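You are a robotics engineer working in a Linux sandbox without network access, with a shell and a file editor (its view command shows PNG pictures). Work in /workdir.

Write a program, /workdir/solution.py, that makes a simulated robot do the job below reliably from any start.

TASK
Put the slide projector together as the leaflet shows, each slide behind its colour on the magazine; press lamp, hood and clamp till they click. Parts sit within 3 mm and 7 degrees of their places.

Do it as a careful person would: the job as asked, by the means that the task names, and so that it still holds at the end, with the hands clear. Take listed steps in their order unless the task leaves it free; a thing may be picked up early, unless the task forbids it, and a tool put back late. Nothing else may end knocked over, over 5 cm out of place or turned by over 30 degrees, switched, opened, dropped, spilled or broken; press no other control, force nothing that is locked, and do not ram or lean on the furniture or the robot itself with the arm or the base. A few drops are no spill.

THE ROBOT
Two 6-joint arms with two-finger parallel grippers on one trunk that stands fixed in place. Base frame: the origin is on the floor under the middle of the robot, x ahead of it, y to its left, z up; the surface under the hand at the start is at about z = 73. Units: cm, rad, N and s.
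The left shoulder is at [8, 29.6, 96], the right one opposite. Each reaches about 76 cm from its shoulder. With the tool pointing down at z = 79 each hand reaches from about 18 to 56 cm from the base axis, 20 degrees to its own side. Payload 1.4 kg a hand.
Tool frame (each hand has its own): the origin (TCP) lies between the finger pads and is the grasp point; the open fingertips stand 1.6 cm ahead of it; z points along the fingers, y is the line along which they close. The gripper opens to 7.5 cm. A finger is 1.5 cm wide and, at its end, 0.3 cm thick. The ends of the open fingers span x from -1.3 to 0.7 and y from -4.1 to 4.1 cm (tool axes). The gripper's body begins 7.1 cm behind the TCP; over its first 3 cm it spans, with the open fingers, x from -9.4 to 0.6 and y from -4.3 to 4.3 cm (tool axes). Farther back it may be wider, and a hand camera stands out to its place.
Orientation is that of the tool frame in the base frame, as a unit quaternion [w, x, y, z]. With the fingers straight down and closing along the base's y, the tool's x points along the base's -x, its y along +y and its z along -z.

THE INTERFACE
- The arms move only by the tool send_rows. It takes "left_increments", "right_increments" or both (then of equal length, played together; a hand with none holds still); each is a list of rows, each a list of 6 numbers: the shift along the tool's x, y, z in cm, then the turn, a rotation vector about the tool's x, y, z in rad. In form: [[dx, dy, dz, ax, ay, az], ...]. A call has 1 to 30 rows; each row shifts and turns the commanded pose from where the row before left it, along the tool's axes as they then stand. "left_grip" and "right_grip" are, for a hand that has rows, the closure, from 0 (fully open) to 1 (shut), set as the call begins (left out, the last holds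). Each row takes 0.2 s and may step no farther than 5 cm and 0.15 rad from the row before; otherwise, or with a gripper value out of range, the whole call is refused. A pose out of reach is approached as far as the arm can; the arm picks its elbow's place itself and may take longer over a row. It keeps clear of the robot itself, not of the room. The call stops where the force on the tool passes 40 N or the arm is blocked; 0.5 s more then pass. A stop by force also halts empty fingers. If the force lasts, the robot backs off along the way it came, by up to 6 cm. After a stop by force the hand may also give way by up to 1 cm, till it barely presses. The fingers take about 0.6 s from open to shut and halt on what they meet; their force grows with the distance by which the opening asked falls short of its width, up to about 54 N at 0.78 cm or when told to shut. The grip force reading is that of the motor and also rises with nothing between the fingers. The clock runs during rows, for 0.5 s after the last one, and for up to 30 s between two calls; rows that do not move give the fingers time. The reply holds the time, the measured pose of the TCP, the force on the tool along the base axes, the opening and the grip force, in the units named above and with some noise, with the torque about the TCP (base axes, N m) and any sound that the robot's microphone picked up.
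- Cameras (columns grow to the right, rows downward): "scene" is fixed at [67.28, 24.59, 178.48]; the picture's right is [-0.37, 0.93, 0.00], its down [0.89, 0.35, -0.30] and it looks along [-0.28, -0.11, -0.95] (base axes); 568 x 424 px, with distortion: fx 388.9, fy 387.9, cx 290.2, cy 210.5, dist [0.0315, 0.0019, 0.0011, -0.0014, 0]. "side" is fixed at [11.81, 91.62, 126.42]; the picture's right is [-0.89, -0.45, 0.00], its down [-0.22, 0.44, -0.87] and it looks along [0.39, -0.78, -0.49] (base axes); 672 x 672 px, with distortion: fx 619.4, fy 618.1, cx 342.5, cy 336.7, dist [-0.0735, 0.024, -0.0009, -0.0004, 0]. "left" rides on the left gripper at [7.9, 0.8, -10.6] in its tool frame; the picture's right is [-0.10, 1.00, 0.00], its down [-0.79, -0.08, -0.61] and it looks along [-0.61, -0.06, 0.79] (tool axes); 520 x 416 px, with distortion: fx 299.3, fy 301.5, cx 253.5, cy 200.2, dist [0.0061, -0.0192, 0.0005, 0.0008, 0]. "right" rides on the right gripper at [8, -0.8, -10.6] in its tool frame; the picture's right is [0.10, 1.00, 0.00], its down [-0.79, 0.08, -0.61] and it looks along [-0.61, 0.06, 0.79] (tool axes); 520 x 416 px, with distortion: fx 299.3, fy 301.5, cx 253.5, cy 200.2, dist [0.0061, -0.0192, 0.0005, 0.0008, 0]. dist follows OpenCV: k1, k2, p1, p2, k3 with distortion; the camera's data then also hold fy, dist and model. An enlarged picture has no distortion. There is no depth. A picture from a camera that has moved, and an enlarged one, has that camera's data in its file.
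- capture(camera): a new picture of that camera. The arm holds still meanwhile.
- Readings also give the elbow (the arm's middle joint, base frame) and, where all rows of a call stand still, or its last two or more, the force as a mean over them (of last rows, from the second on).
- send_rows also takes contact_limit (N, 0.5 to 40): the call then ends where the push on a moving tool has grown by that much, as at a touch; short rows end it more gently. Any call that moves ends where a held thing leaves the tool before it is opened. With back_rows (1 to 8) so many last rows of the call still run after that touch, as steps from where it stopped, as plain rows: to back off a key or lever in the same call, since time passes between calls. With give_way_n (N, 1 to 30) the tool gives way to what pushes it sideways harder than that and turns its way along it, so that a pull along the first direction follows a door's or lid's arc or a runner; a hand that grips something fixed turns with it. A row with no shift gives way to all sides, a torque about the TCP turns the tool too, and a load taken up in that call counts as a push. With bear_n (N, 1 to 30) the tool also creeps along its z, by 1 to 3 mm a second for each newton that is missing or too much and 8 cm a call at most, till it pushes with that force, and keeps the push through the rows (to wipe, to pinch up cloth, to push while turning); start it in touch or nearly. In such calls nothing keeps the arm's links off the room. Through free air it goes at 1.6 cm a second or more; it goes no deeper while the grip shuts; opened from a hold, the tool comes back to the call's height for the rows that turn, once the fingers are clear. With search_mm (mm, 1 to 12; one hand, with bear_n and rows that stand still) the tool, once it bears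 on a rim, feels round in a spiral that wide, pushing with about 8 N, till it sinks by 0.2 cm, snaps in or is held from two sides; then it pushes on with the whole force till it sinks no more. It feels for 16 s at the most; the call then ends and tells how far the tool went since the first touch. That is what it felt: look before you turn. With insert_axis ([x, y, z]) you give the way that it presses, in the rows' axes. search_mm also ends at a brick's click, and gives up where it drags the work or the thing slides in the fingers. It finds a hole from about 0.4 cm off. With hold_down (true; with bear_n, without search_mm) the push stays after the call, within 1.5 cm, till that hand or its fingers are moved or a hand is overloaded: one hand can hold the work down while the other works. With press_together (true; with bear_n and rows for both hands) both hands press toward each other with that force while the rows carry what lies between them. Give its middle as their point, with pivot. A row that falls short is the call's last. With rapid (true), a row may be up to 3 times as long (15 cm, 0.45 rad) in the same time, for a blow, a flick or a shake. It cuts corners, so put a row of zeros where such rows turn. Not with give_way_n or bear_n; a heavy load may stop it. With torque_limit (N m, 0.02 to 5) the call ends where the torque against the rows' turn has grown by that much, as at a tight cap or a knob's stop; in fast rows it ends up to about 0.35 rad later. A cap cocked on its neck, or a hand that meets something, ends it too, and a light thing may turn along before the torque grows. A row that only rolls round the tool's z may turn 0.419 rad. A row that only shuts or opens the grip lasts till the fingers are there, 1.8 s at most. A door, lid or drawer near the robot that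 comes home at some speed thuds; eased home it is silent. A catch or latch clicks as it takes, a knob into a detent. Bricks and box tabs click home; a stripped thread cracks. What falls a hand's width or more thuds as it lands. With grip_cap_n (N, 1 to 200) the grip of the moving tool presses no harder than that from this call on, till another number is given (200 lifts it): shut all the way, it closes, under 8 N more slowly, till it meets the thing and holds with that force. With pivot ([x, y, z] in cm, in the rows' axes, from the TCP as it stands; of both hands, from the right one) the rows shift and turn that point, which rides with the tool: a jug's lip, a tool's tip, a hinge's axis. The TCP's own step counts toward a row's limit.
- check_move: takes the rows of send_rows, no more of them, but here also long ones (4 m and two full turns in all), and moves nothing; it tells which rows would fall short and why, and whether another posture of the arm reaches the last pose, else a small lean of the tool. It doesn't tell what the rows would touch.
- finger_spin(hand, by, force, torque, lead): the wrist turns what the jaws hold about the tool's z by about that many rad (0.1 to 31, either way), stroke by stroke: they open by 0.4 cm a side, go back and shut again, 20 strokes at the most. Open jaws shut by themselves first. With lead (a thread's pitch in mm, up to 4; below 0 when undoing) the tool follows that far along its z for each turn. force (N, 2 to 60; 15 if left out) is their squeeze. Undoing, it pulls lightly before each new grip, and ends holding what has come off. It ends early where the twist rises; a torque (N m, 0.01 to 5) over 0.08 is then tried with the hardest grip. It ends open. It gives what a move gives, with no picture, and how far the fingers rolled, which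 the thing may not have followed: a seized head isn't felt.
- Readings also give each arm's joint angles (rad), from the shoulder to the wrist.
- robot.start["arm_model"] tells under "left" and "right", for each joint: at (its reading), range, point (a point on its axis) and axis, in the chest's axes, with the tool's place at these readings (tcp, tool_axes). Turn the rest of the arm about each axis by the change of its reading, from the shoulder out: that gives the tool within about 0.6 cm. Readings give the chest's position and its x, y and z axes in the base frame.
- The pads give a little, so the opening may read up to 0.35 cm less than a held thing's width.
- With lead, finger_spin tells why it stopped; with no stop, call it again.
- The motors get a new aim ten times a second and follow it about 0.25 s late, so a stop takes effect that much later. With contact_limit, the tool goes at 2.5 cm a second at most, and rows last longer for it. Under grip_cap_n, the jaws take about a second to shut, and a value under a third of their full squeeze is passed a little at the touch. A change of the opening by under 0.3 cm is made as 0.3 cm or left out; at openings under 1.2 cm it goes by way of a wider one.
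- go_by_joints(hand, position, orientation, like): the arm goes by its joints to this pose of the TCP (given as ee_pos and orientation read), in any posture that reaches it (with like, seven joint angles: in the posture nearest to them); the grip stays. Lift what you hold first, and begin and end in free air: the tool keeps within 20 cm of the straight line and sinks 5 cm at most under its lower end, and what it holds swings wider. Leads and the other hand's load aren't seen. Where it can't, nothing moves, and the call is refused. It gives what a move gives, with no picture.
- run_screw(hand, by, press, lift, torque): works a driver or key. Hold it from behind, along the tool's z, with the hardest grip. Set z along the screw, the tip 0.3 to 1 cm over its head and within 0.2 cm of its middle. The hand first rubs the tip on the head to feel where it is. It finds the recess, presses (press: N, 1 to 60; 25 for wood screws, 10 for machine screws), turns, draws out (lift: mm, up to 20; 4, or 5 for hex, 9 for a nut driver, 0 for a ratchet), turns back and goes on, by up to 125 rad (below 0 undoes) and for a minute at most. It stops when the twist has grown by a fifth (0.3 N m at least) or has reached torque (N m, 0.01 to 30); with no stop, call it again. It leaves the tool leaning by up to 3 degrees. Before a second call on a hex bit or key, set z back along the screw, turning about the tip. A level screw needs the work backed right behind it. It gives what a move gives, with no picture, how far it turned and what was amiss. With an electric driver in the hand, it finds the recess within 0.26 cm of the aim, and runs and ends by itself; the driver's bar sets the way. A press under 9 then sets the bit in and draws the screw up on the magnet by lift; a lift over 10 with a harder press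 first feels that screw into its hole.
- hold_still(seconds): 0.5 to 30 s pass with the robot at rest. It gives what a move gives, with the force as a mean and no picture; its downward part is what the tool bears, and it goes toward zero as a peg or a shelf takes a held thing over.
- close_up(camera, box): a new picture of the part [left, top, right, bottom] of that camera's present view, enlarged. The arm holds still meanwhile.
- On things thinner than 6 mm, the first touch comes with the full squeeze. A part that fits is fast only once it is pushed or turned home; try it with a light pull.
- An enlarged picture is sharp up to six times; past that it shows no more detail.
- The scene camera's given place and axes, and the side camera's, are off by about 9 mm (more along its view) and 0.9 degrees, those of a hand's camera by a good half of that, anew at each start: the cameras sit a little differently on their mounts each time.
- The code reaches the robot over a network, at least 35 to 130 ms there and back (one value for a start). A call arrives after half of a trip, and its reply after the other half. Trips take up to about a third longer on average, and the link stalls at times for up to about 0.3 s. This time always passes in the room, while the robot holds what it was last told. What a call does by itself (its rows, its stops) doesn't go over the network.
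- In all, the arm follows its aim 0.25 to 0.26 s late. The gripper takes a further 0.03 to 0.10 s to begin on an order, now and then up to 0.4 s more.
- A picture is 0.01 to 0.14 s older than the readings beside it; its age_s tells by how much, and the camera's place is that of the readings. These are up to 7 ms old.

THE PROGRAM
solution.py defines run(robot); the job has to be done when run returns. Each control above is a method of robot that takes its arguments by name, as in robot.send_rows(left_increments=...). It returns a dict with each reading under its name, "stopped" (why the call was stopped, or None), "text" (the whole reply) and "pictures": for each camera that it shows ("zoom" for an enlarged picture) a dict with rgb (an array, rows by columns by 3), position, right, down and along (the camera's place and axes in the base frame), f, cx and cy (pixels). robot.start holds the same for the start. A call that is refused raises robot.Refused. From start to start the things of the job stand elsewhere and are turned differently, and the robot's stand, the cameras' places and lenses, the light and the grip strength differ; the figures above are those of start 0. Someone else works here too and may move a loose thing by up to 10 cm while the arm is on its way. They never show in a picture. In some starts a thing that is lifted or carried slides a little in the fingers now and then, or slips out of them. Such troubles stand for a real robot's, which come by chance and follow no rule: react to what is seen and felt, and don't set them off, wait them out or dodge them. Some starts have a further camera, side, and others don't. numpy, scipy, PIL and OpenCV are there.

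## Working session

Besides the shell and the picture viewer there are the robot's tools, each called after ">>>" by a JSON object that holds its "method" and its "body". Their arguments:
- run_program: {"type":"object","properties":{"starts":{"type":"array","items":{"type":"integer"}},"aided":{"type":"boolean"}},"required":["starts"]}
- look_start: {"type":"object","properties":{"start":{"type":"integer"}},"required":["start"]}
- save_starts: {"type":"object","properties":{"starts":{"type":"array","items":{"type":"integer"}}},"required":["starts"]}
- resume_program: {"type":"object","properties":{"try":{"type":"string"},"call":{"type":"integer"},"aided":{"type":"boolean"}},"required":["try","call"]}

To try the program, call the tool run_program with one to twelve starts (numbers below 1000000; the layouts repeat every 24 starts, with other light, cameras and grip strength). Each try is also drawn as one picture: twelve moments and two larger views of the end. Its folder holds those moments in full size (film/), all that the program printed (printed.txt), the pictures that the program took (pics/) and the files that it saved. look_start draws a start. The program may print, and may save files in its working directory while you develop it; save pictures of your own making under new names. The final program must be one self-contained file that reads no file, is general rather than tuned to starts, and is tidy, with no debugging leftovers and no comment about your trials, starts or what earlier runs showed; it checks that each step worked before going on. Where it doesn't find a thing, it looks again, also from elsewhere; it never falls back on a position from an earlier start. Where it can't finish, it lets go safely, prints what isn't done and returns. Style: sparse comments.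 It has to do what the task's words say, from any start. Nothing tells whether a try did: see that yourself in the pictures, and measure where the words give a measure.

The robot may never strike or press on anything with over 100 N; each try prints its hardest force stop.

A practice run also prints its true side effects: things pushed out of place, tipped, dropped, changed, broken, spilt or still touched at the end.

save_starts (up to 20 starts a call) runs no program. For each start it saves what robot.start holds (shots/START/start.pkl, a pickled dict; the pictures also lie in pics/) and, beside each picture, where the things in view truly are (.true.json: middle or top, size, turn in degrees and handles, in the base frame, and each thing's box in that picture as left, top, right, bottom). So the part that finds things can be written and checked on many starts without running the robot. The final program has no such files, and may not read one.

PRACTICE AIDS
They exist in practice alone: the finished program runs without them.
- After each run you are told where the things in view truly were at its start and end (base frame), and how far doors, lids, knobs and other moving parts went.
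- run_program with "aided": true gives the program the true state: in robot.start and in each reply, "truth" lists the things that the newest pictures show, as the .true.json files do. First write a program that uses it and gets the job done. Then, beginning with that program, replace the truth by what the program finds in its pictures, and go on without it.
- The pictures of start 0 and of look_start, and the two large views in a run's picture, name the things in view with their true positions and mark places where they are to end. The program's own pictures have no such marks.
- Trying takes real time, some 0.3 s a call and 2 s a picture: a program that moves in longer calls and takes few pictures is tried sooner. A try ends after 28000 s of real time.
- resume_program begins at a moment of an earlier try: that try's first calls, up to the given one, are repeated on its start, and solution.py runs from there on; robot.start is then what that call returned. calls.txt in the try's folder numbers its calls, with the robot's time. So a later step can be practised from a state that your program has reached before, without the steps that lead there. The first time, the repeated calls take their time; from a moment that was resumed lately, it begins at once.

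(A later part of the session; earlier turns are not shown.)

```bash
cd /workdir; cat src/act.py
```

```text
SIGHT = np.radians(29)
SAFE, CEILING = 1.4, TOP + 10.5
STICK = np.array([3.5, 6, -8, 4, 2.5, 2.5]) / 1000
PADS = (0, 0, 0.7)
STIFFNESS = np.array([80, 80, 80, 20, 10, 10]) * 100.0


class Trouble(Exception):
    """A step went otherwise than planned."""


class NoWay(Trouble):
    """An arm cannot get to a pose."""


class Misfit(Trouble):
    """A part does not go in as it is held."""


class Shifted(Trouble):
    """A part has been seen elsewhere than the plan took it to be."""


class Lost(Trouble):
    def __init__(self, thing):
        super().__init__(f'the {thing.name} is not where it was')
        self.thing = thing


class Stuck(Exception):
    """The job cannot go on."""


def between(A, B, share):
    return frame(A[:3, :3] @ rot(rotvec(A[:3, :3].T @ B[:3, :3]), share), A[:3, 3] + share * (B[:3, 3] - A[:3, 3]))


def apart(A, B):
    d = difference(A, B)
    return np.linalg.norm(d[:3]), np.linalg.norm(d[3:])


def paced(poses, speed):
    """Evenly spaced poses along a chain, closer at both ends."""
    lengths = np.array([max(d, 28 * a) for d, a in map(apart, poses, poses[1:])]) + 1e-6
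    marks, total = np.concatenate([[0], np.cumsum(lengths)]), lengths.sum()
    out, at = [], 0.0
    while at < total - 1e-9:
        at = min(at + min(speed, 0.8 + 0.5 * at, 0.5 + 0.4 * (total - at)), total)
        k = min(np.searchsorted(marks, at), len(lengths)) - 1
        out.append(between(poses[k], poses[k + 1], (at - marks[k]) / lengths[k]))
    return out


def shaken(arm, aims, sizes):
    """Aims with a slight wobble that keeps the joints from sticking."""
    phase = np.pi / 2 * (np.arange(len(aims))[:, None] + [0.5, 1.5, 1.5, 1.5, 0.5, 0.5])
    wobble = np.sign(np.sin(phase)) * STICK * np.reshape(sizes, (-1, 1))
    return [arm.kin.forward(q) for q in arm.kin.solve(np.array(aims))[0] + wobble]


def bent(arm, reading, force, point=PADS):
    """Where a force on a point of the tool takes the soft joints."""
    q = arm.kin.solve(reading)[0]
    axes, points, _ = arm.axes(q + arm.error[:6])
    levers = apply(arm.kin.forward(q + arm.error[:6]), point) - points
    return arm.kin.forward(q + np.cross(axes, levers) @ (force @ arm.stand[:3, :3]) / STIFFNESS)


def pushing(arm, T, force, point=PADS):
    """The aim that makes a tool which is held at a pose push with a given force."""
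    return bent(arm, arm.reading(T), force, point)


def aimed(arm, point, yaw, zenith, distance):
    R = leaning(yaw, zenith - SIGHT)
    return frame(R, point - R @ (arm.mount[:3, 3] + distance * np.array([-np.sin(SIGHT), 0, np.cos(SIGHT)])))


def within_reach(arm, T):
    for _ in range(4):
        q, spare, _ = arm.solve(T)
        if spare < 0.5:
            T = raised(T, (0.55 - spare) * 1.2 * unit(arm.kin.base - apply(T, arm.kin.wrist)) * [1, 1, 0])
    return np.clip(arm.solve(T)[0], arm.kin.range[:, 0] + 0.03, arm.kin.range[:, 1] - 0.03)


def gap(A, B):
    return np.linalg.norm(A.reshape(-1, 1, 3) - B.reshape(-1, 3), axis=-1).min()


class Body:
    """Moves the arms clear of all that is known, and looks through the cameras."""

    def __init__(self, robot):
        self.robot, self.world = robot, World(robot.start)
        self.arms, self.clicks, self.barred = self.world.arms, 0, []

    def call(self, name, **arguments):
        try:
            reply = getattr(self.robot, name)(**arguments)
        except self.robot.Refused as refusal:
            raise Trouble(f'a move was refused: {refusal}') from refusal
        for arm in self.arms:
            self.world.follow(arm, arm.take(reply))
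        self.clicks += bool(re.search(r'heard:.*(snap|click)', reply['text']))
        return reply

    def send(self, arm, aims, opening=None, **options):
        """Commands poses, one a row, and keeps track of the last."""
        if opening is not None:
            options[arm.side + '_grip'] = float(np.clip(1 - opening / 7.5, 0, 1))
        for k in range(0, len(aims), 30):
            chain = [arm.aim, *aims[k:k + 30]]
            rows = [[*S[:3, 3].tolist(), *rotvec(S).tolist()] for S in (inv(A) @ B for A, B in zip(chain, chain[1:]))]
            reply = self.call('send_rows', **{arm.side + '_increments': rows}, **options)
            arm.aim, stopped, short = chain[-1], reply['stopped'], 'out of reach' in reply['text']
            if stopped or short:
                arm.aim, arm.rests = arm.read, 0
            if (load := self.load(arm)) and opening is None and arm.opening < 0.6 * arm.width:
                self.world.forget(load)
                raise Trouble(f'the {load.name} slipped out of the fingers')
            if stopped:
                raise Trouble(f'the {arm.side} arm was stopped: {stopped}')
            if short:
                self.barred.append(aims[-1][:3, 3])
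                raise NoWay(f'the {arm.side} arm fell short')

    def grip(self, arm, opening, **options):
        self.send(arm, [arm.aim] * 2, opening, **options)

    def move(self, arm, poses, speed=1.5, steady=False, lag=3.0, **options):
        """Moves through free air; a steady move ends in a dying wobble, and learns how far the tool rests off its aim, up to lag."""
        aims = paced([arm.aim, *map(arm.reading, poses)], speed)
        if steady:
            aims += shaken(arm, aims[-1:] * 13, [*np.linspace(1.9, 0.7, 12), 0])
        self.send(arm, aims, **options)
        off = apart(arm.aim, arm.read)[0]
        if steady and off < lag:
            arm.rests = 1 + arm.rests * (off < 0.6)
            arm.aim = between(arm.aim, arm.read, max(1 / arm.rests, 0.3))
        elif off > 2.0:
            self.relax(arm)
            arm.aim, arm.rests = arm.read, 0
            raise Trouble(f'the {arm.side} arm was held up')

    def feel(self, arm, T):
        """Moves slowly, wobbling, toward a pose that may lie beyond a touch."""
        aims = paced([arm.aim, arm.reading(T)], 0.18)
        self.send(arm, shaken(arm, aims + aims[-1:] * 4, [1.1] * len(aims) + [1.1, 1.1, 0.8, 0]))

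    def bear(self, arm, T, force):
        """Pushes straight down, wobbling, so that a bevel can draw a part in."""
        aims = paced([arm.aim, pushing(arm, T, -force * EZ)], 0.3)
        self.send(arm, shaken(arm, aims + aims[-1:] * 8, [1.3] * (len(aims) + 6) + [0.8, 0]))

    def relax(self, arm):
        self.send(arm, paced([arm.aim, arm.read], 1.5))

    def load(self, arm):
        return next((t for t in self.world.things.values() if t.parent is arm), None)

    def outline(self, arm, opening):
        """Points on a hand and its load, with the room that each needs."""
        load, points, room = self.load(arm), hand_at(opening), np.minimum(ROOM, 0.7)
        skin = apply(load.local, load.model.skin(0.8)) if load else np.zeros((0, 3))
        return np.vstack([points, skin]), np.concatenate([room, np.zeros(len(skin))])

    def room(self, arm, poses, opening):
        return clearance(np.array(poses), *self.outline(arm, opening), self.world.scene([self.load(arm)]), NEAR)

    def clear_above(self, arm, T, opening):
        """Poses from T up to where there is room enough to travel."""
        poses = [arm.true(within_reach(arm, raised(T, h * EZ))) if h else T for h in np.arange(0, 17, 1.5)]
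        low = np.array([apply(P, self.outline(arm, opening)[0])[:, 2].min() for P in poses])
        return poses[:np.argmax(np.minimum(self.room(arm, poses, opening), SAFE + 0.2) + 0.1 * np.minimum(low, CEILING)) + 1]

    def route(self, arm, end, opening):
        """Joint angles along the lowest arch to a pose that leaves room all the way."""
        q0, q1 = arm.q, arm.solve(end)[0]
        count = int(max(np.abs(q1 - q0).max() / 0.08, apart(arm.pose, end)[0] / 2)) + 2
        line = [arm.true(q) for q in np.linspace(q0, q1, count)]
        low, high = sorted((line[0][2, 3], line[-1][2, 3]))
        ends, best = self.room(arm, [line[0], line[-1]], opening), None
        for level in (low, high, *(high + np.array([2, 4, 7, 10, 14, 20]))):
            heights = lambda T: np.arange(T[2, 3], level, 1.5)
            poses = [(line[0], z) for z in heights(line[0])] + [(T, max(T[2, 3], level)) for T in line] + [(line[-1], z) for z in heights(line[-1])[::-1]]
            way = [within_reach(arm, raised(T, (z - T[2, 3]) * EZ)) for T, z in poses]
            room = self.room(arm, [arm.true(q) for q in way], opening)
            short = (np.minimum(SAFE, np.minimum(*[e + 0.3 * np.arange(len(way))[::s] for e, s in zip(ends - 0.25, (1, -1))])) - room).max()
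            if best is None or short < best[0]:
                best = short, way
            if short <= 0:
                break
        if best[0] > SAFE - 0.3:
            raise NoWay(f'the {arm.side} arm has no free way')
        return best[1]

    def other(self, arm):
        return self.arms[arm is self.arms[0]]

    def travel(self, arm, end, opening=None):
        width = arm.opening if opening is None else opening
        way, other = self.route(arm, end, max(width, arm.opening)), self.other(arm)
        if gap(np.array([arm.skeleton(q) for q in way[::2] + way[-1:]]), other.skeleton(other.q)) < 16:
            self.park(other)
        self.move(arm, [*map(arm.true, way[1:-1]), end], 2.5 if self.load(arm) else 3.9, opening=opening)

    def park(self, arm):
        side = np.sign(arm.kin.base[1])
        T = frame(leaning(0), [42, 33 * side, 90]) if self.load(arm) else frame(leaning(1.3 * side, 0.25), [14, 60 * side, 101])
        if apart(arm.pose, T)[0] > 6:
            self.move(arm, [arm.true(q) for q in self.route(arm, T, arm.opening)[1:]], 3.9)

    def visit(self, arm, T, cost):
        """Takes an empty hand to a vantage; tells whether it got there."""
        with suppress(NoWay):
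            if np.isfinite(cost):
                self.travel(arm, T, 7.5)
                return True
        return False

    def zoom(self, camera, corner, size):
        return self.robot.close_up(camera=camera, box=[int(v) for v in (*corner, *(corner + size))])['pictures']['zoom']

    def picture(self, arm, corner, size):
        picture = self.zoom(arm.side, corner, size)
        self.world.follow(arm, pose_of(picture) @ inv(arm.mount))
        return View(picture, arm.camera.pose)

    def look(self, arm, point, radius):
        """A picture by a hand's camera that takes in a ball about a point."""
        lens, Q = arm.lens, apply(inv(arm.camera.pose), point)
        half = lens['size'] / 2 * np.clip(2 * radius * lens['f'] / Q[2] / lens['size'][1], 0.2, 0.8)
        middle = np.clip(Q[:2] / Q[2] * lens['f'] + [lens['cx'], lens['cy']], half, lens['size'] * [1, 0.81] - half)
        return self.picture(arm, middle - half, 2 * half)

    def sees(self, arm, point):
        Q = apply(inv(arm.camera.pose), point)
        return 8 < Q[2] < 70 and abs(Q[0]) < 0.65 * Q[2] and -0.45 < Q[1] / Q[2] < 0.35

    def vantage(self, arm, point, distances, zeniths, extra):
        """The handiest pose from which a hand's camera sees a point, and its cost."""
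        yaws = heading(arm, point) + np.radians(np.arange(-90, 91, 15))
        ways = np.array(list(product(yaws, np.radians([*zeniths, 64, 73]), [*distances, 58])))
        T = np.array([aimed(arm, point, *way) for way in ways])
        cost = ease(arm, T, 0) + 1.5 * (ways[:, 1:] > [1.1, 55]).sum(1) + 0.01 * np.linalg.norm(T[:, :3, 3] - arm.pose[:3, 3], axis=1)
        cost += sum(2.0 * (np.linalg.norm(T[:, :3, 3] - P, axis=1) < 8) for P in self.barred)
        k = np.flatnonzero(np.isfinite(cost))
        if len(k):
            cost[k] += np.where(self.room(arm, T[k], 7.5) > SAFE, [extra(apply(P, arm.mount[:3, 3]), P) for P in T[k]], np.inf)
        return T[cost.argmin()], cost.min()

    def go_and_see(self, *wishes):
        """Sends the empty hand with the best vantage there; returns its arm if it arrives."""
        T, cost, arm = min(((*self.vantage(arm, *wishes), arm) for arm in self.arms if not self.load(arm)), key=lambda choice: choice[1])
        return arm if self.visit(arm, T, cost) else None

    def overview(self):
        """The whole table in one sharp picture from the camera overhead."""
        for arm in self.arms:
            self.park(arm)
        wide = self.robot.capture(camera='scene')['pictures']['scene']
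        view = View(wide, self.world.overhead.pose)
        table = np.array([[x, y, TOP + 1] for x in np.arange(24, 86, 2.0) for y in np.arange(-58, 72, 2.0)])
        uv = view.project(table)
        uv = uv[view.holds(uv, 0)]
        size = (view.size * view.f / np.median(view.depth(table)) / 9.5).astype(int)
        spaced = lambda values, k: np.clip(np.linspace(values.min(), values.max() - size[k], int(np.ptp(values) / (size[k] - 3)) + 1), 0, view.size[k] - size[k]).astype(int)
        corners = [(x, y) for y in spaced(uv[:, 1], 1) for x in spaced(uv[(uv[:, 1] >= y) & (uv[:, 1] <= y + size[1]), 0], 0)]
        return Survey(View(stitch(wide, [self.zoom('scene', corner, size) for corner in corners]), view.pose))

    def find_fingers(self, arm):
        """Learns how the camera sits on the hand from the open fingers."""
        world, view = self.world, self.picture(arm, arm.lens['size'] * [0.25, 0.31], 0.48 * arm.lens['size'])
        result = fit(view, finger_model(round(arm.opening, 2)), arm.pose, 2 * world.filter.doubt(world.seen_from(arm.camera, arm)) + BLUR)
        if result.support > 0.45:
            world.absorb(view, arm.camera, arm, result)
        return result.support > 0.45

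    def get_bearings(self, arm):
        """Learns the errors of an arm afresh from views of the projector and of the tray on its side."""
        world = self.world
        world.unlearn(arm)
        known = arm.opening > 7 and self.find_fingers(arm)
        trays = sorted((t for t in world.things.values() if 'tray' in t.name), key=lambda t: reach_to(arm, t.centre))
        for thing, swing in [(world['projector'], 0), (world['projector'], 60), *[(tray, -45) for tray in trays[:1]]]:
            wish = heading(arm, thing.centre) - np.sign(arm.kin.base[1]) * np.radians(swing)
            T, cost = self.vantage(arm, thing.centre, [33], (30, 40, 50), lambda eye, T: 2 * abs(wrap(np.arctan2(-T[1, 0], -T[0, 0]) - wish)))
            if self.visit(arm, T, cost):
                known = known or self.find_fingers(arm)
                if not swing:
                    self.inspect_from_above(thing)
                world.observe(self.look(arm, thing.centre, 16), arm.camera)

    def inspect(self, arm, thing, point=None):
        view = self.look(arm, thing.centre if point is None else point, min(thing.model.radius, 11) + 3.5)
        return self.world.observe(view, arm.camera, thing)

    def inspect_from_above(self, thing):
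        wide = View(self.robot.start['pictures']['scene'], self.world.overhead.pose)
        size = wide.size * 30 * wide.f / wide.depth(thing.centre) / wide.size[1]
        corner = np.clip(wide.project(thing.centre) - size / 2, 0, wide.size - size)
        return self.world.observe(View(self.zoom('scene', corner, size), wide.pose), self.world.overhead, thing)

    def hidden(self, eye, targets, scene):
        return (cast(eye, unit(targets - eye), scene)[0] < np.linalg.norm(targets - eye, axis=1) - 0.7).mean()

    def views_of(self, thing):
        """Fits of a thing: from where the hands are, from other sides, and from overhead."""
        eyes = []
        for arm in sorted(self.arms, key=lambda arm: np.linalg.norm(arm.pose[:3, 3] - thing.centre)):
            if self.sees(arm, thing.centre):
                eyes.append(arm.camera.pose[:3, 3])
                yield self.inspect(arm, thing)
        for _ in range(3):
            targets, scene = apply(thing.pose, thing.model.skin(2.0)), self.world.scene([thing])
            cost = lambda eye, T: 3 * self.hidden(eye, targets, scene) + sum(max(unit(eye - thing.centre) @ unit(e - thing.centre), 0) ** 6 for e in eyes)
            if arm := self.go_and_see(thing.centre, (22, 32, 45), (20, 35, 50), cost):
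                eyes.append(arm.camera.pose[:3, 3])
                yield self.inspect(arm, thing)
        yield self.inspect_from_above(thing)

    def search(self, name, hint):
        """Looks for a thing with the hands' cameras, beginning near a hint."""
        spots = [np.array([x, y, TOP]) for x in (34, 50, 66) for y in range(-40, 61, 20)]
        for point in [np.array([*hint[:2], TOP])] * 2 + sorted(spots, key=lambda P: np.linalg.norm(P - hint)):
            fresh = lambda eye, T: 2 * (gap(eye, np.array([arm.camera.pose[:3, 3] for arm in self.arms])) < 15)
            if arm := self.go_and_see(point, (30, 38), (10, 25, 40), fresh):
                view = self.look(arm, point, 16)
                self.world.observe(view, arm.camera)
                survey = Survey(view)
                for model, pose in self.world.scene(hands=True):
                    if not any(model is MODELS[tray] for tray in ('optics tray', 'slide tray')):
                        survey.take(model, pose, 0 if model is MODELS['projector'] else -1)
                if self.world.discover(survey, arm.camera, name, 0.45):
                    return True
        return False
```

```bash
cd /workdir; cat src/plan.py
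```

```text
DOWN = np.diag([-1.0, 1, -1])


def hand_points():
    """Points on the hand: place at zero opening, the side of the finger they move with, and the room they need."""
    out = []
    for z in [*np.arange(1.55, -3, -0.38), *np.arange(-3.5, -7, -0.9)]:
        back, thick = np.interp(-z, [-1.55, 5.3], [-0.6, -9.4]), np.interp(-z, [-1.55, 1.1, 5.3], [0.3, 0.8, 2.4])
        for x in np.linspace(0.7, back, int((0.7 - back) / (0.4 if z > -3 else 1.0)) + 2):
            room = 0.13 + 0.06 * max(-z, 0)
            out += [(x, s * y, z, s, room) for s in SIGNS for y in (max(-0.03 * z, 0), thick)]
    out += [(x, y, z, 0, 0.7) for x in np.linspace(-9.4, 0.7, 6) for y in np.linspace(-4.3, 4.3, 6) for z in (-7.1, -9)]
    out += [(x - 4.4, y, z, 0, 0.9) for z, r in ((-11, 3.2), (-13.5, 3.2), (-16, 4), (-18.5, 4.2), (-21, 4.2), (-25, 4)) for x, y in circle(r, n=10)]
    out += [(x, 0, -12.4, 0, 1.2) for x in (0, 2, 4, 6)] + [(-9.3, y, -11, 0, 0.7) for y in (-1.6, 1.6)]
    out += [(8.7 + x, y, -12.1 + z, 0, 0.6) for x, z in circle(1.5, n=4) for y in (-1.8, 0, 1.8)]
    out = np.array(out)
    out = out[bunched(out[:, :3] + np.outer(out[:, 3], 9 * EY))]
    return out[:, :3], out[:, 3], out[:, 4]


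HAND, FINGER_SIDE, ROOM = hand_points()
PAD = (FINGER_SIDE != 0) & (np.abs(HAND[:, 1]) < 0.06) & (HAND[:, 2] > -1.5)
HULL = HAND[ConvexHull(HAND).vertices]
TIPS = np.array([(x, y, 1.5) for x in (-0.3, 0.5) for y in (-0.1, 0.1)])
TIGHT, SWAY = 0.5 * ROOM - 0.05, 0.02 * np.maximum(-HAND[:, 2], 0)


def hand_at(opening):
    return HAND + np.outer(FINGER_SIDE * opening / 2, EY)


def clearance(T, points, room, scene, limit=0.3):
    """For each pose, the least distance from the table and from the things that its points keep beyond their room; exact up to limit."""
    T, fill = np.float32(T).reshape(-1, 4, 4), np.minimum(np.arange(-(-len(points) // BUNCH) * BUNCH), len(points) - 1).reshape(-1, BUNCH)
    points, room = np.float32(points)[fill], np.broadcast_to(np.float32(room), len(points))[fill]
    middle = (points.min(1) + points.max(1)) / 2
    size = (np.linalg.norm(points - middle[:, None], axis=2) + room).max(1) + limit
    centres, least = middle @ T[:, :3, :3].transpose(0, 2, 1) + T[:, None, :3, 3], np.full(len(T), limit, np.float32)
    i, j = np.nonzero(centres[..., 2] < TOP + size)
    np.minimum.at(least, i, ((points[j] @ T[i, 2, :3, None])[..., 0] + T[i, 2, 3:] - TOP - room[j]).min(1))
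    i, j = np.nonzero((centres[..., 2] < TOP + 14 + size) & (least > -1)[:, None])
    low, high = (centres[i, j] - size[j, None]).T.copy(), (centres[i, j] + size[j, None]).T.copy()
    for model, pose in scene:
        corners = apply(pose, model.corners)
        k = np.flatnonzero(np.all([(high[n] > corners[:, n].min()) & (low[n] < corners[:, n].max()) for n in range(3)], 0))
        if len(k):
            gaps = model.distance(apply(inv(pose), centres[i[k], j[k]]))
            k = k[(gaps < size[j[k]] + 0.1) & (least[i[k]] > -0.1)]
            local = np.float32(inv(pose)) @ T[i[k]]
            P = points[j[k]] @ local[:, :3, :3].transpose(0, 2, 1) + local[:, None, :3, 3]
            np.minimum.at(least, i[k], (model.distance(P) - room[j[k]]).min(1))
    return least


def raised(T, way):
    out = T.copy()
    out[..., :3, 3] += way
    return out


def leaning(yaw, tilt=0.0):
    """Fingers pointing down, then leant toward a heading, with the camera behind them."""
    return rot(EZ, yaw) @ rot(EY, -tilt) @ DOWN


def heading(arm, point):
    x, y = (point - arm.kin.base)[:2]
    return np.arctan2(y, x)


def reach_to(arm, point):
    return np.linalg.norm((point - arm.kin.base)[..., :2], axis=-1)


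def on_tips(point, yaws, tilts, rolls):
    """Tool poses whose shut fingertips rest on a point."""
    turns = [leaning(yaw, tilt) @ rot(EZ, roll) for yaw, tilt, roll in product(yaws, np.radians(tilts), np.radians(rolls))]
    return np.array([frame(R, point - R @ np.average(TIPS, 0, np.exp(-TIPS @ R[2] / 0.1))) for R in turns])


def way_out(T):
    """The direction in which open fingers leave a part: between straight up and straight back."""
    y, z = T[..., :3, 1], T[..., :3, 2]
    return unit(EZ - y * y[..., 2:] - z)


class Grasps:
    """The ways of holding one kind of part: tool poses in the part's frame, with width and cost."""

    def __init__(self, poses, widths, costs):
        self.poses, self.widths, self.costs = map(np.array, (poses, widths, costs))

    @classmethod
    def around(cls, model, families):
        """Each family is a closing axis, a width, points on the part, spots on the pads that meet them, and a cost."""
        poses, widths, costs = [], [], []
        for axis, width, anchors, spots, cost in families:
            first = np.cross(axis, EZ if abs(axis[2]) < 0.5 else EX)
            zs = [rot(axis, a) @ first for a in np.radians(np.arange(0, 360, 7.5))]
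            R = np.array([np.column_stack([np.cross(s * axis, z), s * axis, z]) for z in zs for s in SIGNS])
            for x, z, least, dearer in spots:
                T = np.array([frame(r, anchor - r @ [x, 0, z]) for anchor in anchors for r in R])
                gaps = model.distance(hand_at(width + 0.3) @ T[:, :3, :3].transpose(0, 2, 1) + T[:, None, :3, 3])
                touch = np.minimum(*[(gaps[:, PAD & (FINGER_SIDE == s)] < 0.28).sum(1) for s in SIGNS])
                good = ((gaps - np.where(FINGER_SIDE, 0.05, ROOM)).min(1) > 0) & (touch >= least)
                lever = np.linalg.norm(np.cross(T[:, :3, 3] + z * T[:, :3, 2] - model.centre, axis)[:, :2], axis=1)
                poses.append(T[good])
                widths.append(np.full(good.sum(), width))
                costs.append((cost + dearer + 2.0 / np.maximum(touch, 1) + 0.04 * lever)[good])
        return cls(*map(np.concatenate, (poses, widths, costs)))


FULL, TIP, CORNERS = [(-0.2, 0.75, 5, 0)], [(0.05, 1.1, 3, 0.4)], [(0.55, 1.4, 1, 0.6), (-0.45, 1.4, 1, 0.6)]


def plate_grasps(thickness, inset, edge_cost):
    ring = [(0, y, z) for y in (-inset, 0, inset) for z in (-inset, 0, inset) if y or z]
    along, spots = (-1.6, -0.8, 0, 0.8, 1.6), FULL + TIP + CORNERS
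    return [(EX, thickness, ring, FULL, 0), (EY, 5.0, [(0, 0, v) for v in along], spots, edge_cost), (EZ, 5.0, [(0, v, 0) for v in along], spots, edge_cost)]


def spins(axis, count):
    return [turn(axis, 2 * np.pi * k / count) for k in range(count)]


FAMILIES = {
    'lamp': [(EY, 2.2, [(0, 0, z) for z in (2.6, 3.2, 3.8, 4.5)], FULL + TIP, 0), (EZ, 6.0, [(0, 0, 3.0)], FULL + TIP, 1.0)],
    'mirror': plate_grasps(0.6, 1.6, 0.6), 'filter': plate_grasps(0.4, 1.6, 0.6), 'condenser': plate_grasps(0.78, 2.0, 0),
    **{c: plate_grasps(0.3, 1.65, 1.5) for c in LABELS},
    'hood': [(EY, 2.9, [(x, 0, z) for x in (-4.1, -3, -1.8, -0.5, 1, 2.2) for z in (7.7, 8.05)], FULL + TIP, 0)],
    'lens': [(EY, 3.82, [(x, 0, 0) for x in (-1.6, -1, -0.5, 0, 0.4)], FULL + TIP, 0), (EY, 4.36, [(2.7, 0, 0)], FULL + TIP, 0.7),
             (EY, 4.3, [(3.3, 0, 0), (-3.2, 0, 0)], FULL + TIP, 1.5)],
    'clamp': [(EY, 5.38, [(x, 0, z) for x in (-0.6, 0, 0.6) for z in (0.9, 1.6, 2.3, 3.1)], FULL, 0),
              *[(EY, 0.7, [(x, s * 2.34, z) for x in (-0.6, 0.6) for z in (0.9, 1.7)], FULL + TIP, 1) for s in SIGNS],
              (EZ, 0.64, [(x, y, 3.45) for x in (-0.6, 0.6) for y in (-1, 0, 1)], FULL + TIP, 1),
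              (EZ, 3.77, [(x, s * 2.34, 1.885) for x in (-0.5, 0.5) for s in SIGNS], FULL, 1),
              (EX, 2.46, [(0, y, 3.2) for y in (-2.2, 0, 2.2)], FULL + TIP, 0.5)],
    'magazine': [(EY, 5.67, [(x, 0, 1.7) for x in (-4, -2, 0, 2, 4)], FULL, 0), (EX, 0.32, [(-5.5, y, 1.8) for y in (-0.6, 0.6)], FULL, 1.5),
                 *[(EY, 0.9, [(x, s * 2.38, 1.6) for x in (-2.25, -0.75, 0.75, 2.25)], FULL, 0.7) for s in SIGNS]],
    'projector': [(EX, 0.8, [(GATE_X, AXIS_Y + y, 8.7) for y in (-2.4, -1.2, 0, 1.2, 2.4)], FULL, 0),
                  (EY, 6.4, [(GATE_X, AXIS_Y, 6.2)], FULL, 1.5), (EY, 6.4, [(GATE_X, AXIS_Y, 8.2)], FULL, 2.0)]}
SQUARE = [a @ b for a in spins(EX, 4) for b in spins(EZ, 2)]
ALIKE = {'lamp': spins(EZ, 36), 'lens': spins(EX, 36), 'mirror': spins(EX, 4), 'filter': SQUARE, 'condenser': SQUARE, 'clamp': spins(EZ, 2),
         'hood': [np.eye(4)], 'magazine': [np.eye(4)], **{c: [a @ b for a in spins(EX, 2) for b in spins(EZ, 2)] for c in LABELS}}
ROUND = {'lamp': EZ, 'lens': EX}
STANDS = {'lamp': [turn(EY, np.pi / 2)], 'lens': [np.eye(4)], 'hood': [np.eye(4)], 'magazine': [np.eye(4)],
          'condenser': [*spins(EX, 4), *spins(EY, 4)[1::2]], 'clamp': spins(EY, 4), **{c: spins(EY, 4)[1::2] for c in ('mirror', 'filter', *LABELS)}}
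HOLDERS = [(tray, (x, HOLDER_Y, BOARD + 2.5), half, 1.9) for tray, slots in (('optics tray', OPTICS_HOLDERS), ('slide tray', SLIDE_HOLDERS)) for x, half in slots]
HOLDERS += [('projector', (x, AXIS_Y, AXIS_Z), half, 2.5) for x, half in SLOTS.values()]
PICK_GAP, DROP_GAP, BACK_OFF, REGRASP = 0.45, 0.28, 5.0, 2.5


@lru_cache(None)
def grasps_of(kind):
    return Grasps.around(MODELS[kind], FAMILIES[kind])


def ease(arm, T, lift):
    """The cost of working at tool poses: infinite out of reach, least upright and well within it."""
    q, spare, free = arm.solve(T)
    cost = np.full(len(T), np.inf)
    k = np.flatnonzero((spare > 0.5) & (free > 0.06))
    for way in (lift * EZ, BACK_OFF * way_out(T[k])) if len(k) else ():
        _, more_spare, more_free = arm.solve(raised(T[k], way))
        spare[k], free[k] = np.minimum(spare[k], more_spare + 0.3), np.minimum(free[k], more_free + 0.02)
    tips = T[:, :2, 3:] + T[:, :2, :3] @ np.array([arm.kin.wrist, (10, 0, -12), (0, 0, 1.5)]).T - arm.kin.base[:2, None]
    k = (spare > 0.5) & (free > 0.06) & (tips[:, 0, 0] > 8) & (np.linalg.norm(tips, axis=1) > [15, 13, 16]).all(1)
    cost[k] = (np.maximum(1.2 - spare / 3, 0) ** 2 + np.maximum(1 - free / 0.25, 0) ** 2 + 2.0 * (1 + T[:, 2, 2]) ** 2 + 0.5 * (1 + T[:, 2, 2]))[k]
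    return cost


class Station:
    """Like poses of a part at one place, with the cost of each grasp there, by arm, in the best of them."""

    def __init__(self, kind, poses, gaps=PICK_GAP, extra=0.0, holder=None, stops=(1.0,), skews=0.0):
        self.model, self.poses, self.holder, self.stops = MODELS[kind], np.array(poses), holder, stops
        self.gaps, self.extra, self.skews = [np.broadcast_to(x, len(poses)) for x in (gaps, extra, skews)]

    def estimate(self, arms, grasps):
        """Costs by arm, pose and grasp, with nothing in the way but the table."""
        T = (self.poses[:, None] @ grasps.poses).reshape(-1, 4, 4)
        cost, k = np.full((len(arms), len(T)), np.inf), np.flatnonzero(T[:, 2, 2] < -0.3)
        k = k[(T[k, 2, :3] @ HULL.T).min(1) + T[k, 2, 3] > TOP - 0.15]
        cost[:, k] = [ease(arm, T[k], max(self.stops[0] + 1, 3)) for arm in arms] if len(k) else 0
        return cost.reshape(len(arms), len(self.poses), -1) + self.extra[:, None]

    def rate(self, arms, scene, grasps, itself=(), room=ROOM):
        T = (self.poses[:, None] @ grasps.poses).reshape(-1, 4, 4)
        opening = np.minimum(grasps.widths + 2 * self.gaps[:, None], 7.5).ravel()
        cost = self.estimate(arms, grasps).reshape(len(arms), -1)
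        for width in np.unique(opening):
            k, least = np.flatnonzero((opening == width) & np.isfinite(cost).any(0)), NEAR
            for back, up in ((0, 0.2), (1.2, 0), (2.8, 0), (BACK_OFF, 0), (0, 2.5)):
                least = np.minimum(least, clearance(raised(T[k], back * way_out(T[k]) + up * EZ), hand_at(width), room, [*scene, *itself * (up < 1)]))
                cost[:, k[least <= 0]] = np.inf
                k, least = k[least > 0], least[least > 0]
            cost[:, k] += 0.8 * np.maximum(1 - np.minimum(least, clearance(raised(T[k], 0.2 * EZ), hand_at(width), room + SWAY, scene)) / 0.3, 0)
        cost = cost.reshape(len(arms), len(self.poses), -1)
        self.grasps, self.cost, self.best = grasps, cost.min(1), cost.argmin(1)
        return self

    def tool(self, a, g):
        k = self.best[a, g]
        return self.poses[k] @ self.grasps.poses[g], min(self.grasps.widths[g] + 2 * self.gaps[k], 7.5)


def lying(thing):
    """The pose of a thing; a round one is spun so that its y axis is level."""
    T, axis = thing.pose, ROUND.get(thing.kind)
    level = np.cross(EZ, T[:3, :3] @ axis) if axis is not None else np.zeros(3)
    return T @ frame(Rot.align_vectors([axis, unit(level) @ T[:3, :3]], [axis, EY])[0].as_matrix()) if np.linalg.norm(level) > 0.3 else T


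def twists(kind):
    return [turn(ROUND[kind], a) for a in np.radians([0, 25, -25, 180, 155, 205])] if kind in ROUND else [np.eye(4)]


def swung(thing, angle):
    """The poses of a thing turned on the spot: about its middle and, if it is round, about either end."""
    ends = [s * 0.7 * thing.model.radius * thing.pose[:3, :3] @ ROUND[thing.kind] for s in SIGNS if thing.kind in ROUND]
    return [shift(P) @ turn(EZ, angle) @ shift(-P) @ lying(thing) @ S for P in thing.centre + [np.zeros(3), *ends] for S in twists(thing.kind)]


def start_station(thing, rough):
    """Where a part is taken; if rough, also with the fingers barely open, or askew so that they turn it as they close."""
    poses = [lying(thing) @ S for S in (ALIKE[thing.kind] if thing.kind in ROUND else [np.eye(4)])]
    slopes = [2.5 * T[2, 1] ** 2 * (thing.kind in ROUND) for T in poses]
    ways = [(T, room, slope + extra, 0) for T, slope in zip(poses, slopes) for room, extra in [(PICK_GAP, 0), (0.24, 1)][:1 + rough]]
    if rough and thing.parent is None:
        ways += [(T, 0.5 + 3 * a, 1.5 + 4 * a * a, s * a) for a in np.radians([12, 24, 36, 48]) for s in SIGNS for T in swung(thing, s * a)]
    poses, gaps, extra, skews = zip(*ways)
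    return Station(thing.kind, poses, gaps, extra, skews=skews)


def resting(model, R, P):
    return frame(R, P - [*(R @ model.centre)[:2], (model.points @ R[2]).min()])


def inside(world, P):
    """How far a point lies within the table's edge."""
    return cv2.pointPolygonTest(np.float32(world.outline[:, :2]), (float(P[0]), float(P[1])), True)


def free_spots(world, thing, scene):
    """Level places, well inside the table or a tray, that are far from everything and handy for one arm or for both."""
    size = np.sort(thing.model.high.max(0) - thing.model.centre)[1]
    ring = np.column_stack([circle(size + 0.3, n=8), np.zeros(8)])
    spots = [(x, y, level) for x in np.arange(27, 70, 2.0) for y in np.arange(-58, 74, 2.0) for level in [world.level([x, y, TOP])]
             if inside(world, (x, y)) > size + 3 and (world.level(ring + [x, y, TOP]) == level).all()]
    T, room = np.array([shift(p) for p in spots]), np.zeros(len(spots))
    for radius in [0.4 * size, *(size + np.arange(0, 8))]:
        points = np.array([(x, y, z + 0.25 * max(radius - size, 0)) for x, y in circle(radius, n=int(4 * radius) + 4) for z in (0.7, 2.5)])
        free = clearance(T, points, 0.55, scene) > 0
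        T, room = (T[free], room[free]) if radius <= size + 0.1 else (T, room + free * (room >= radius - size - 1.1))
< truncated lines 257-304 >
...with an end."""
    ways = {tuple(s.poses[0][2, :3].round(1)): s for s in stations}.values()
    T = [s.poses[:, None] @ grasps.poses for s in ways]
    low = [(P[..., 2, :3] @ HULL.T).min(-1) + P[..., 2, 3] - (s.model.points @ s.poses[0][2, :3]).min() - s.poses[0][2, 3] for s, P in zip(ways, T)]
    stands = [np.where((h > -0.05) & (P[..., 2, 2] < -0.3), 3 * np.maximum(0.3 - h, 0), np.inf).min(0) for h, P in zip(low, T)]
    turns = np.unique(np.column_stack([grasps.poses[:, :3, 1:3].reshape(-1, 6), grasps.widths]).round(2) + 0.0, axis=0, return_inverse=True)[1].ravel()
    wanted = []
    for first, second in product(stands, [*stands, *ends]):
        cost = first + second + grasps.costs
        order = np.argsort(cost)[:np.isfinite(cost).sum()]
        wanted.append(order[np.unique(turns[order], return_index=True)[1]])
    return np.unique(np.concatenate(wanted))


def connect(world, thing, start, goal, scene, room=ROOM):
    """The first move of the cheapest way between two rated stations, with up to three rests in between."""
    arms, grasps = world.arms, start.grasps
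    taking, leaving = start.cost + grasps.costs, goal.cost + grasps.costs
    a, g = cheapest(taking + goal.cost)
    direct = Move(a, g, start, goal, taking[a, g] + goal.cost[a, g])
    if direct.cost <= taking.min() + leaving.min() + REGRASP:
        return direct
    stations = rests(world, thing, scene)
    if not stations:
        return direct
    wanted = shortlist(grasps, stations, [*start.cost, *goal.cost])
    some = Grasps(grasps.poses[wanted], grasps.widths[wanted], grasps.costs[wanted])
    cost, rated = np.float32([s.estimate(arms, some).min(1) for s in stations]), set()
    while True:
        holding, waiting = [leaving[:, wanted]], []
        for _ in range(3):
            waiting.append((cost + holding[-1]).min((1, 2)) + REGRASP)
            holding.append((cost + waiting[-1][:, None, None]).min(0) + some.costs)
        level, a, g = cheapest(total := np.array(holding[1:]) + start.cost[:, wanted])
        if total.min() >= direct.cost - 0.2:
            return direct
        path = [(cost[:, a, g] + waiting[level]).argmin()]
        for n in range(level, 0, -1):
            path.append((cost[(slice(None), *cheapest(cost[path[-1]] + holding[n]))] + waiting[n - 1]).argmin())
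        if rated.issuperset(path):
            return Move(a, wanted[g], start, stations[path[0]].rate(arms, scene, grasps, (), room), total.min())
        for k in set(path) - rated:
            cost[k] = stations[k].rate(arms, scene, some, (), room).cost
            rated.add(k)


def perches(thing, scene):
    """Spots near the corners of a part's top that fingertips can bear on."""
    steps, eye = np.arange(-thing.model.radius, thing.model.radius, 0.15), thing.centre + 500 * EZ
    rays = unit(lift(np.array(list(product(steps, steps))), -500))
    depth, which = [x.reshape(len(steps), -1) for x in cast(eye, rays, [(thing.model, thing.pose), *scene])[:2]]
    margin = 0.15 * cv2.distanceTransform(np.uint8((which == 0) & (np.hypot(*np.gradient(depth, 0.15)) < 0.3)), cv2.DIST_L2, 3).ravel()
    tops, spots = (eye + rays * depth.reshape(-1, 1))[margin > min(0.7 * margin.max(), 0.9)], [thing.centre]
    for _ in range(min(len(tops), 4)):
        spots.append(tops[np.linalg.norm((tops[:, None] - spots)[..., :2], axis=2).min(1).argmax()])
    return spots[1:]


def trailing(thing, spot, way, swings, curves=False):
    """How a spot on a part and the part itself move, centimetre by centimetre, when the spot is led along."""
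    spots, poses = [spot], [thing.pose]
    for _ in range(10):
        lever = (spots[-1] - apply(poses[-1], thing.model.centre)) * [1, 1, 0]
        angle = swings * np.cross(lever, way)[2] / (lever @ lever + 0.4 * thing.model.radius ** 2)
        poses.append(shift(spots[-1] + way) @ turn(EZ, angle) @ shift(-spots[-1]) @ poses[-1])
        spots.append(spots[-1] + way)
        way = rot(EZ, angle * curves) @ way
    return np.array(spots) - spot, np.array(poses)


def strokes(thing, arm, scene, by_top):
    """Ways to move a part without taking it: tool poses, opening, downward force, and the paths of the tool and of the part."""
    model, R, ways = thing.model, thing.pose[:3, :3], lift(circle(1, n=18), 0)
    halves, bottom = model.high.max(0) - model.centre, apply(thing.pose, model.points)[:, 2].min()
    yaws, tilts, rolls = heading(arm, thing.centre) + np.radians(np.arange(-45, 46, 15)), range(0, 76, 5), range(-90, 91, 30)
    if thing.kind in ROUND and abs((axis := R @ ROUND[thing.kind])[2]) < 0.5:
        # What can roll is drawn lengthwise with the fingers astride it, or rolled by them.
        top, radius = thing.centre + 0.7 * halves.min() * EZ, halves.min()
        for yaw, along in product(yaws, (-0.7, 0, 0.7)):
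            if abs(square := axis @ (ahead := rot(EZ, yaw) @ EX)) > 0.75:
                P = top + along * halves.max() * axis
                yield on_tips(P, [yaw], tilts, [0]), 1.3 * radius / abs(square), 3.5, [trailing(thing, P, way, 0) for way in ways]
            elif not along:
                way = unit((square * axis - ahead) * [1, 1, 0])
                yield on_tips(top - 0.8 * radius * way, [yaw], tilts, [0]), 0.0, 2.5, [trailing(thing, top, way, 0)]
        return
    # Drawn by its top, a part tips unless it reaches well ahead of the fingers.
    for P in perches(thing, scene) if by_top else ():
        ahead = (P + ways * 0.9 * (P[2] - bottom) - thing.centre) * [1, 1, 0] @ R
        yield on_tips(P, yaws[2:5], tilts, rolls), 0.0, 5.5, [trailing(thing, P, way, 0.3) for way in ways[(np.abs(ahead) < halves).all(1)]]
    level = np.argsort(np.abs(R[2]))[:2]
    for (i, j), s, t in product((level, level[::-1]), SIGNS, SIGNS):
        P, way = thing.centre + s * halves[i] * R[:, i] + t * (halves[j] - 1.2) * R[:, j], unit(-s * R[:, i] * [1, 1, 0])
        P[2] -= max(thing.centre[2] - bottom - 2.8, 0)
        if P[2] - bottom > 1 and model.distance(apply(inv(thing.pose), P[None]))[0] < 0.2:
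            offsets, poses = trailing(thing, P, way, 1, True)
            yield on_tips(P - 1.5 * way, yaws[1:6], tilts, rolls), 0.0, 0.0, [(np.vstack([0 * way, offsets[1:n] + 1.3 * way]), poses[:n]) for n in (5, 7, 9, 11)]


def hardship(world, thing, scene):
    """How hard a part is to take: by its distance, by the posture, and by how far askew the fingers would be."""
    angles, grasps = np.radians(np.arange(-60, 61, 12)), grasps_of(thing.kind)
    poses = [shift(thing.centre) @ turn(EZ, a) @ shift(-thing.centre) @ lying(thing) for a in angles]
    there = Station(thing.kind, poses, extra=1.5 * (angles != 0) + 7 * np.abs(angles)).rate(world.arms, scene, grasps)
    return min((there.cost + grasps.costs).min(), 12) + max(min(reach_to(arm, thing.centre) for arm in world.arms) - 50, 0) / 5


def plan_stroke(world, thing, by_top):
    """How to push or draw a part to where it is easier to take, if there is a way."""
    scene, skin, choices = world.scene([thing]), apply(thing.pose, thing.model.skin(0.8)), []
    skin = apply(inv(thing.pose), np.maximum(skin, [-np.inf, -np.inf, np.quantile(world.level(skin), 0.9) + 0.5]))
    for a, arm in enumerate(world.arms):
        for T, opening, force, paths in strokes(thing, arm, scene, by_top):
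            hand, cost = hand_at(opening), ease(arm, T, 1.5)
            cost[clearance(raised(T, bool(force) * EZ), hand, 0.35 + 4 * SWAY, [(thing.model, thing.pose)]) <= 0] = np.inf
            T, cost = T[np.isfinite(cost)], cost[np.isfinite(cost)]
            for offsets, poses in paths if len(T) else ():
                room, tools = clearance(poses, skin, 0, scene), np.array([raised(T, way) for way in offsets])
                free = np.array([r > room[0] - 0.1 and inside(world, P[:3, 3]) > thing.model.radius + 2 for r, P in zip(room, poses)])
                free &= [reach_to(arm, thing.centre + way) <= max(reach_to(arm, thing.centre), 55) for way in offsets]
                clear = np.minimum(clearance(tools, hand, TIGHT, scene), np.minimum(*arm.solve(tools.reshape(-1, 4, 4))[1:]) - 0.03) > 0
                lengths = np.cumprod(free[:, None] & clear.reshape(len(poses), -1), 0).sum(0) - 1
                slant = 0 if force else np.linalg.norm(T[:, :3, 2] - unit(offsets[-1]), axis=1)
                if (n := lengths[k := np.argmax(lengths - 0.5 * cost - 1.5 * slant)]) > 1:
                    start, end = Station(thing.kind, [thing.pose], 0), Thing(thing.name, poses[n])
                    start.grasps, start.best = Grasps([inv(thing.pose) @ T[k]], [opening], [0]), np.zeros((2, 1), int)
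                    choices.append(Stroke(a, start, end, 0.1 * cost[k] + 0.015 * force * (T[k, 2, 3] - TOP), offsets[:n + 1], force))
    choices = sorted(choices, key=lambda stroke: stroke.cost + reach_to(world.arms[stroke.a], stroke.second.centre) / 12 + bool(stroke.force))[:50]
    for stroke in choices:
        stroke.cost += hardship(world, stroke.second, scene)
    best = min(choices, key=lambda stroke: stroke.cost, default=None)
    return best if best and best.cost < hardship(world, thing, scene) else None


def plan_pick(world, thing, goal, bias, shoves=0):
    """How to take a part on its way to a goal, or to shift it first; bias gives extra costs by arm and grasp."""
    arms, scene, grasps = world.arms, world.scene([thing]), grasps_of(thing.kind)
    goal.rate(arms, scene, grasps)
    for rough in (False, True):
        start = start_station(thing, rough).rate(arms, scene, grasps, [(thing.model, thing.pose)])
        start.cost += bias
        move = connect(world, thing, start, goal, scene)
        if move.cost < 11:
            break
    a, g = (move.a, move.g) if np.isfinite(move.cost) else cheapest(start.cost)
    awkward = start.cost[a, g] + 3 * abs(start.skews[start.best[a, g]]) > (3 + 0.4 * shoves ** 2 if np.isfinite(move.cost) else 1)
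    by_top = thing.kind != 'hood' or not np.isfinite(move.cost)
    return (awkward and thing.parent is None and np.isfinite(goal.cost.min()) and plan_stroke(world, thing, by_top)) or move


def in_hand(world, thing, more=None):
    """A station that allows only the present hold, which comes first among its grasps."""
    arm, start = thing.parent, Station(thing.kind, [thing.pose])
    parts = [Grasps([inv(thing.local)], [arm.width], [0]), *([more] if more else [])]
    start.grasps = Grasps(*[np.concatenate([getattr(g, k) for g in parts]) for k in ('poses', 'widths', 'costs')])
    start.cost = np.full((2, len(start.grasps.poses)), np.inf)
    start.cost[world.arms.index(arm), 0] = 0
    return start


def plan_rest(world, thing):
    """The easiest place to put a held part down."""
    a, start, scene = world.arms.index(thing.parent), in_hand(world, thing), world.scene([thing])
    moves = [Move(a, 0, start, s, s.rate(world.arms, scene, start.grasps, (), TIGHT - 0.1).cost[a, 0]) for s in rests(world, thing, scene)]
    return min(moves, key=lambda move: move.cost, default=Move(a, 0, start, start, np.inf))


def plan_place(world, thing, goal, firm):
    """Where to take a part as it now lies in the hand; straight to the goal only if the hold is firm."""
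    start, scene = in_hand(world, thing, grasps_of(thing.kind)), world.scene([thing])
    goal.rate(world.arms, scene, start.grasps, (), TIGHT).cost[:, 0] += 0 if firm else np.inf
    move = connect(world, thing, start, goal, scene, TIGHT)
    return move if np.isfinite(move.cost) else plan_rest(world, thing)


# Where the hands work on the projector: the line along which they close, their points, and their most lean.
WORK = {'filter': (EX, [(-11, AXIS_Y, 9), (-0.6, AXIS_Y, 9)], 40), 'hood': (EY, [(HOOD_X, AXIS_Y, 12), (HOOD_X, AXIS_Y, 17)], 24),
        'clamp': (EY, [(CRADLE_X, AXIS_Y, 8), (CRADLE_X, AXIS_Y, 10)], 40), 'magazine': (EY, [(*WELL, 6)], 32),
        'red': (EX, [(-3.5, WELL[1], 9), (5.5, WELL[1], 9)], 40)}


def pulls(world, done):
    """Free ways along the table for the projector, in the order of how well they bring it within reach."""
    projector = world['projector']
    steps = np.array([(-x, y, 0) for x in np.arange(0, 22.0) for y in np.arange(-10, 11, 2.0)])
    along = lambda ways: raised(np.tile(projector.pose, (len(ways), 1, 1)), ways)
    cost = 0.05 * np.linalg.norm(steps, axis=1) + 0.7 * steps.any(1)
    for name in set(WORK) - set(done):
        axis, points, most = WORK[name]
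        turns = [rot(axis, a) @ rot(EZ, np.pi * (k + axis[0] / 2)) @ DOWN for a in np.radians(np.arange(-most, most + 1, 8)) for k in (0, 1)]
        T = along(steps)[:, None, None] @ np.array([[frame(R, P) for P in points] for R in turns])
        strains = np.array([ease(arm, T.reshape(-1, 4, 4), 3).reshape(T.shape[:3]).max(2).min(1) for arm in world.arms])
        strains[np.argmax([np.linalg.norm(arm.kin.base - world.things.get(name, projector).centre) for arm in world.arms])] += 1.2
        cost += np.minimum(strains.min(0), 4)
    corners, scene = rectangle(-13.2, 13.2, -8.5, 8.5), world.scene([projector, *world.riders(projector)])
    rim = np.vstack([lift(np.linspace(a, b, 36), z) for a, b in zip(corners, np.roll(corners, 1, 0)) for z in (1.6, 3.4)])
    rooms = np.array([clearance(along(s * steps), rim, 0, [(model, raised(T, EZ)) for model, T in scene], 1.5) for s in np.linspace(0, 1, 20)])
    overhang = np.array([-min(inside(world, P + step) for P in apply(projector.pose, lift(corners, 0))) for step in steps])
    for k in np.argsort(cost + steps.any(1) * (0.8 * (1.5 - rooms[5:].min(0)) + 0.3 * np.maximum(overhang + 0.5, 0))):
        if not steps[k].any() or (rooms[:, k].min() > min(rooms[0, k], 0.55) - 0.12 and rooms[5:, k].min() > 0.05 and overhang[k] < 3):
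            yield steps[k]


def plan_pull(world, done, helps=lambda: True):
    """The best way for the projector of those that pass a test with it there; none if it is best left alone."""
    projector, tried = world['projector'], []
    for step in pulls(world, done):
        if len(tried) < 20 and all(np.linalg.norm(step - other) > 1.9 for other in tried):
            home, projector.local = projector.local, raised(projector.local, step)
            good, projector.local = helps(), home
            if good:
                return step if step.any() else None
            tried.append(step)


def plan_haul(world, step, bias):
    """How to hold the projector for a pull, away from the edge that the fingers could creep off."""
    projector, grasps = world['projector'], grasps_of('projector')
    start = Station('projector', [projector.pose]).rate(world.arms, world.scene([projector]), grasps, [(projector.model, projector.pose)])
    end = Station('projector', [raised(projector.pose, step)]).rate(world.arms, world.scene([projector, *world.riders(projector)]), grasps)
    ahead = (grasps.poses[:, 1, 3] + 0.75 * grasps.poses[:, 1, 2] - AXIS_Y) * (projector.pose[:3, 1] @ unit(step))
    cost = start.cost + end.cost + grasps.costs + bias + 0.15 * np.maximum(ahead + 0.5, 0) ** 2
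    return Move(*cheapest(cost), start, end, cost.min())
```

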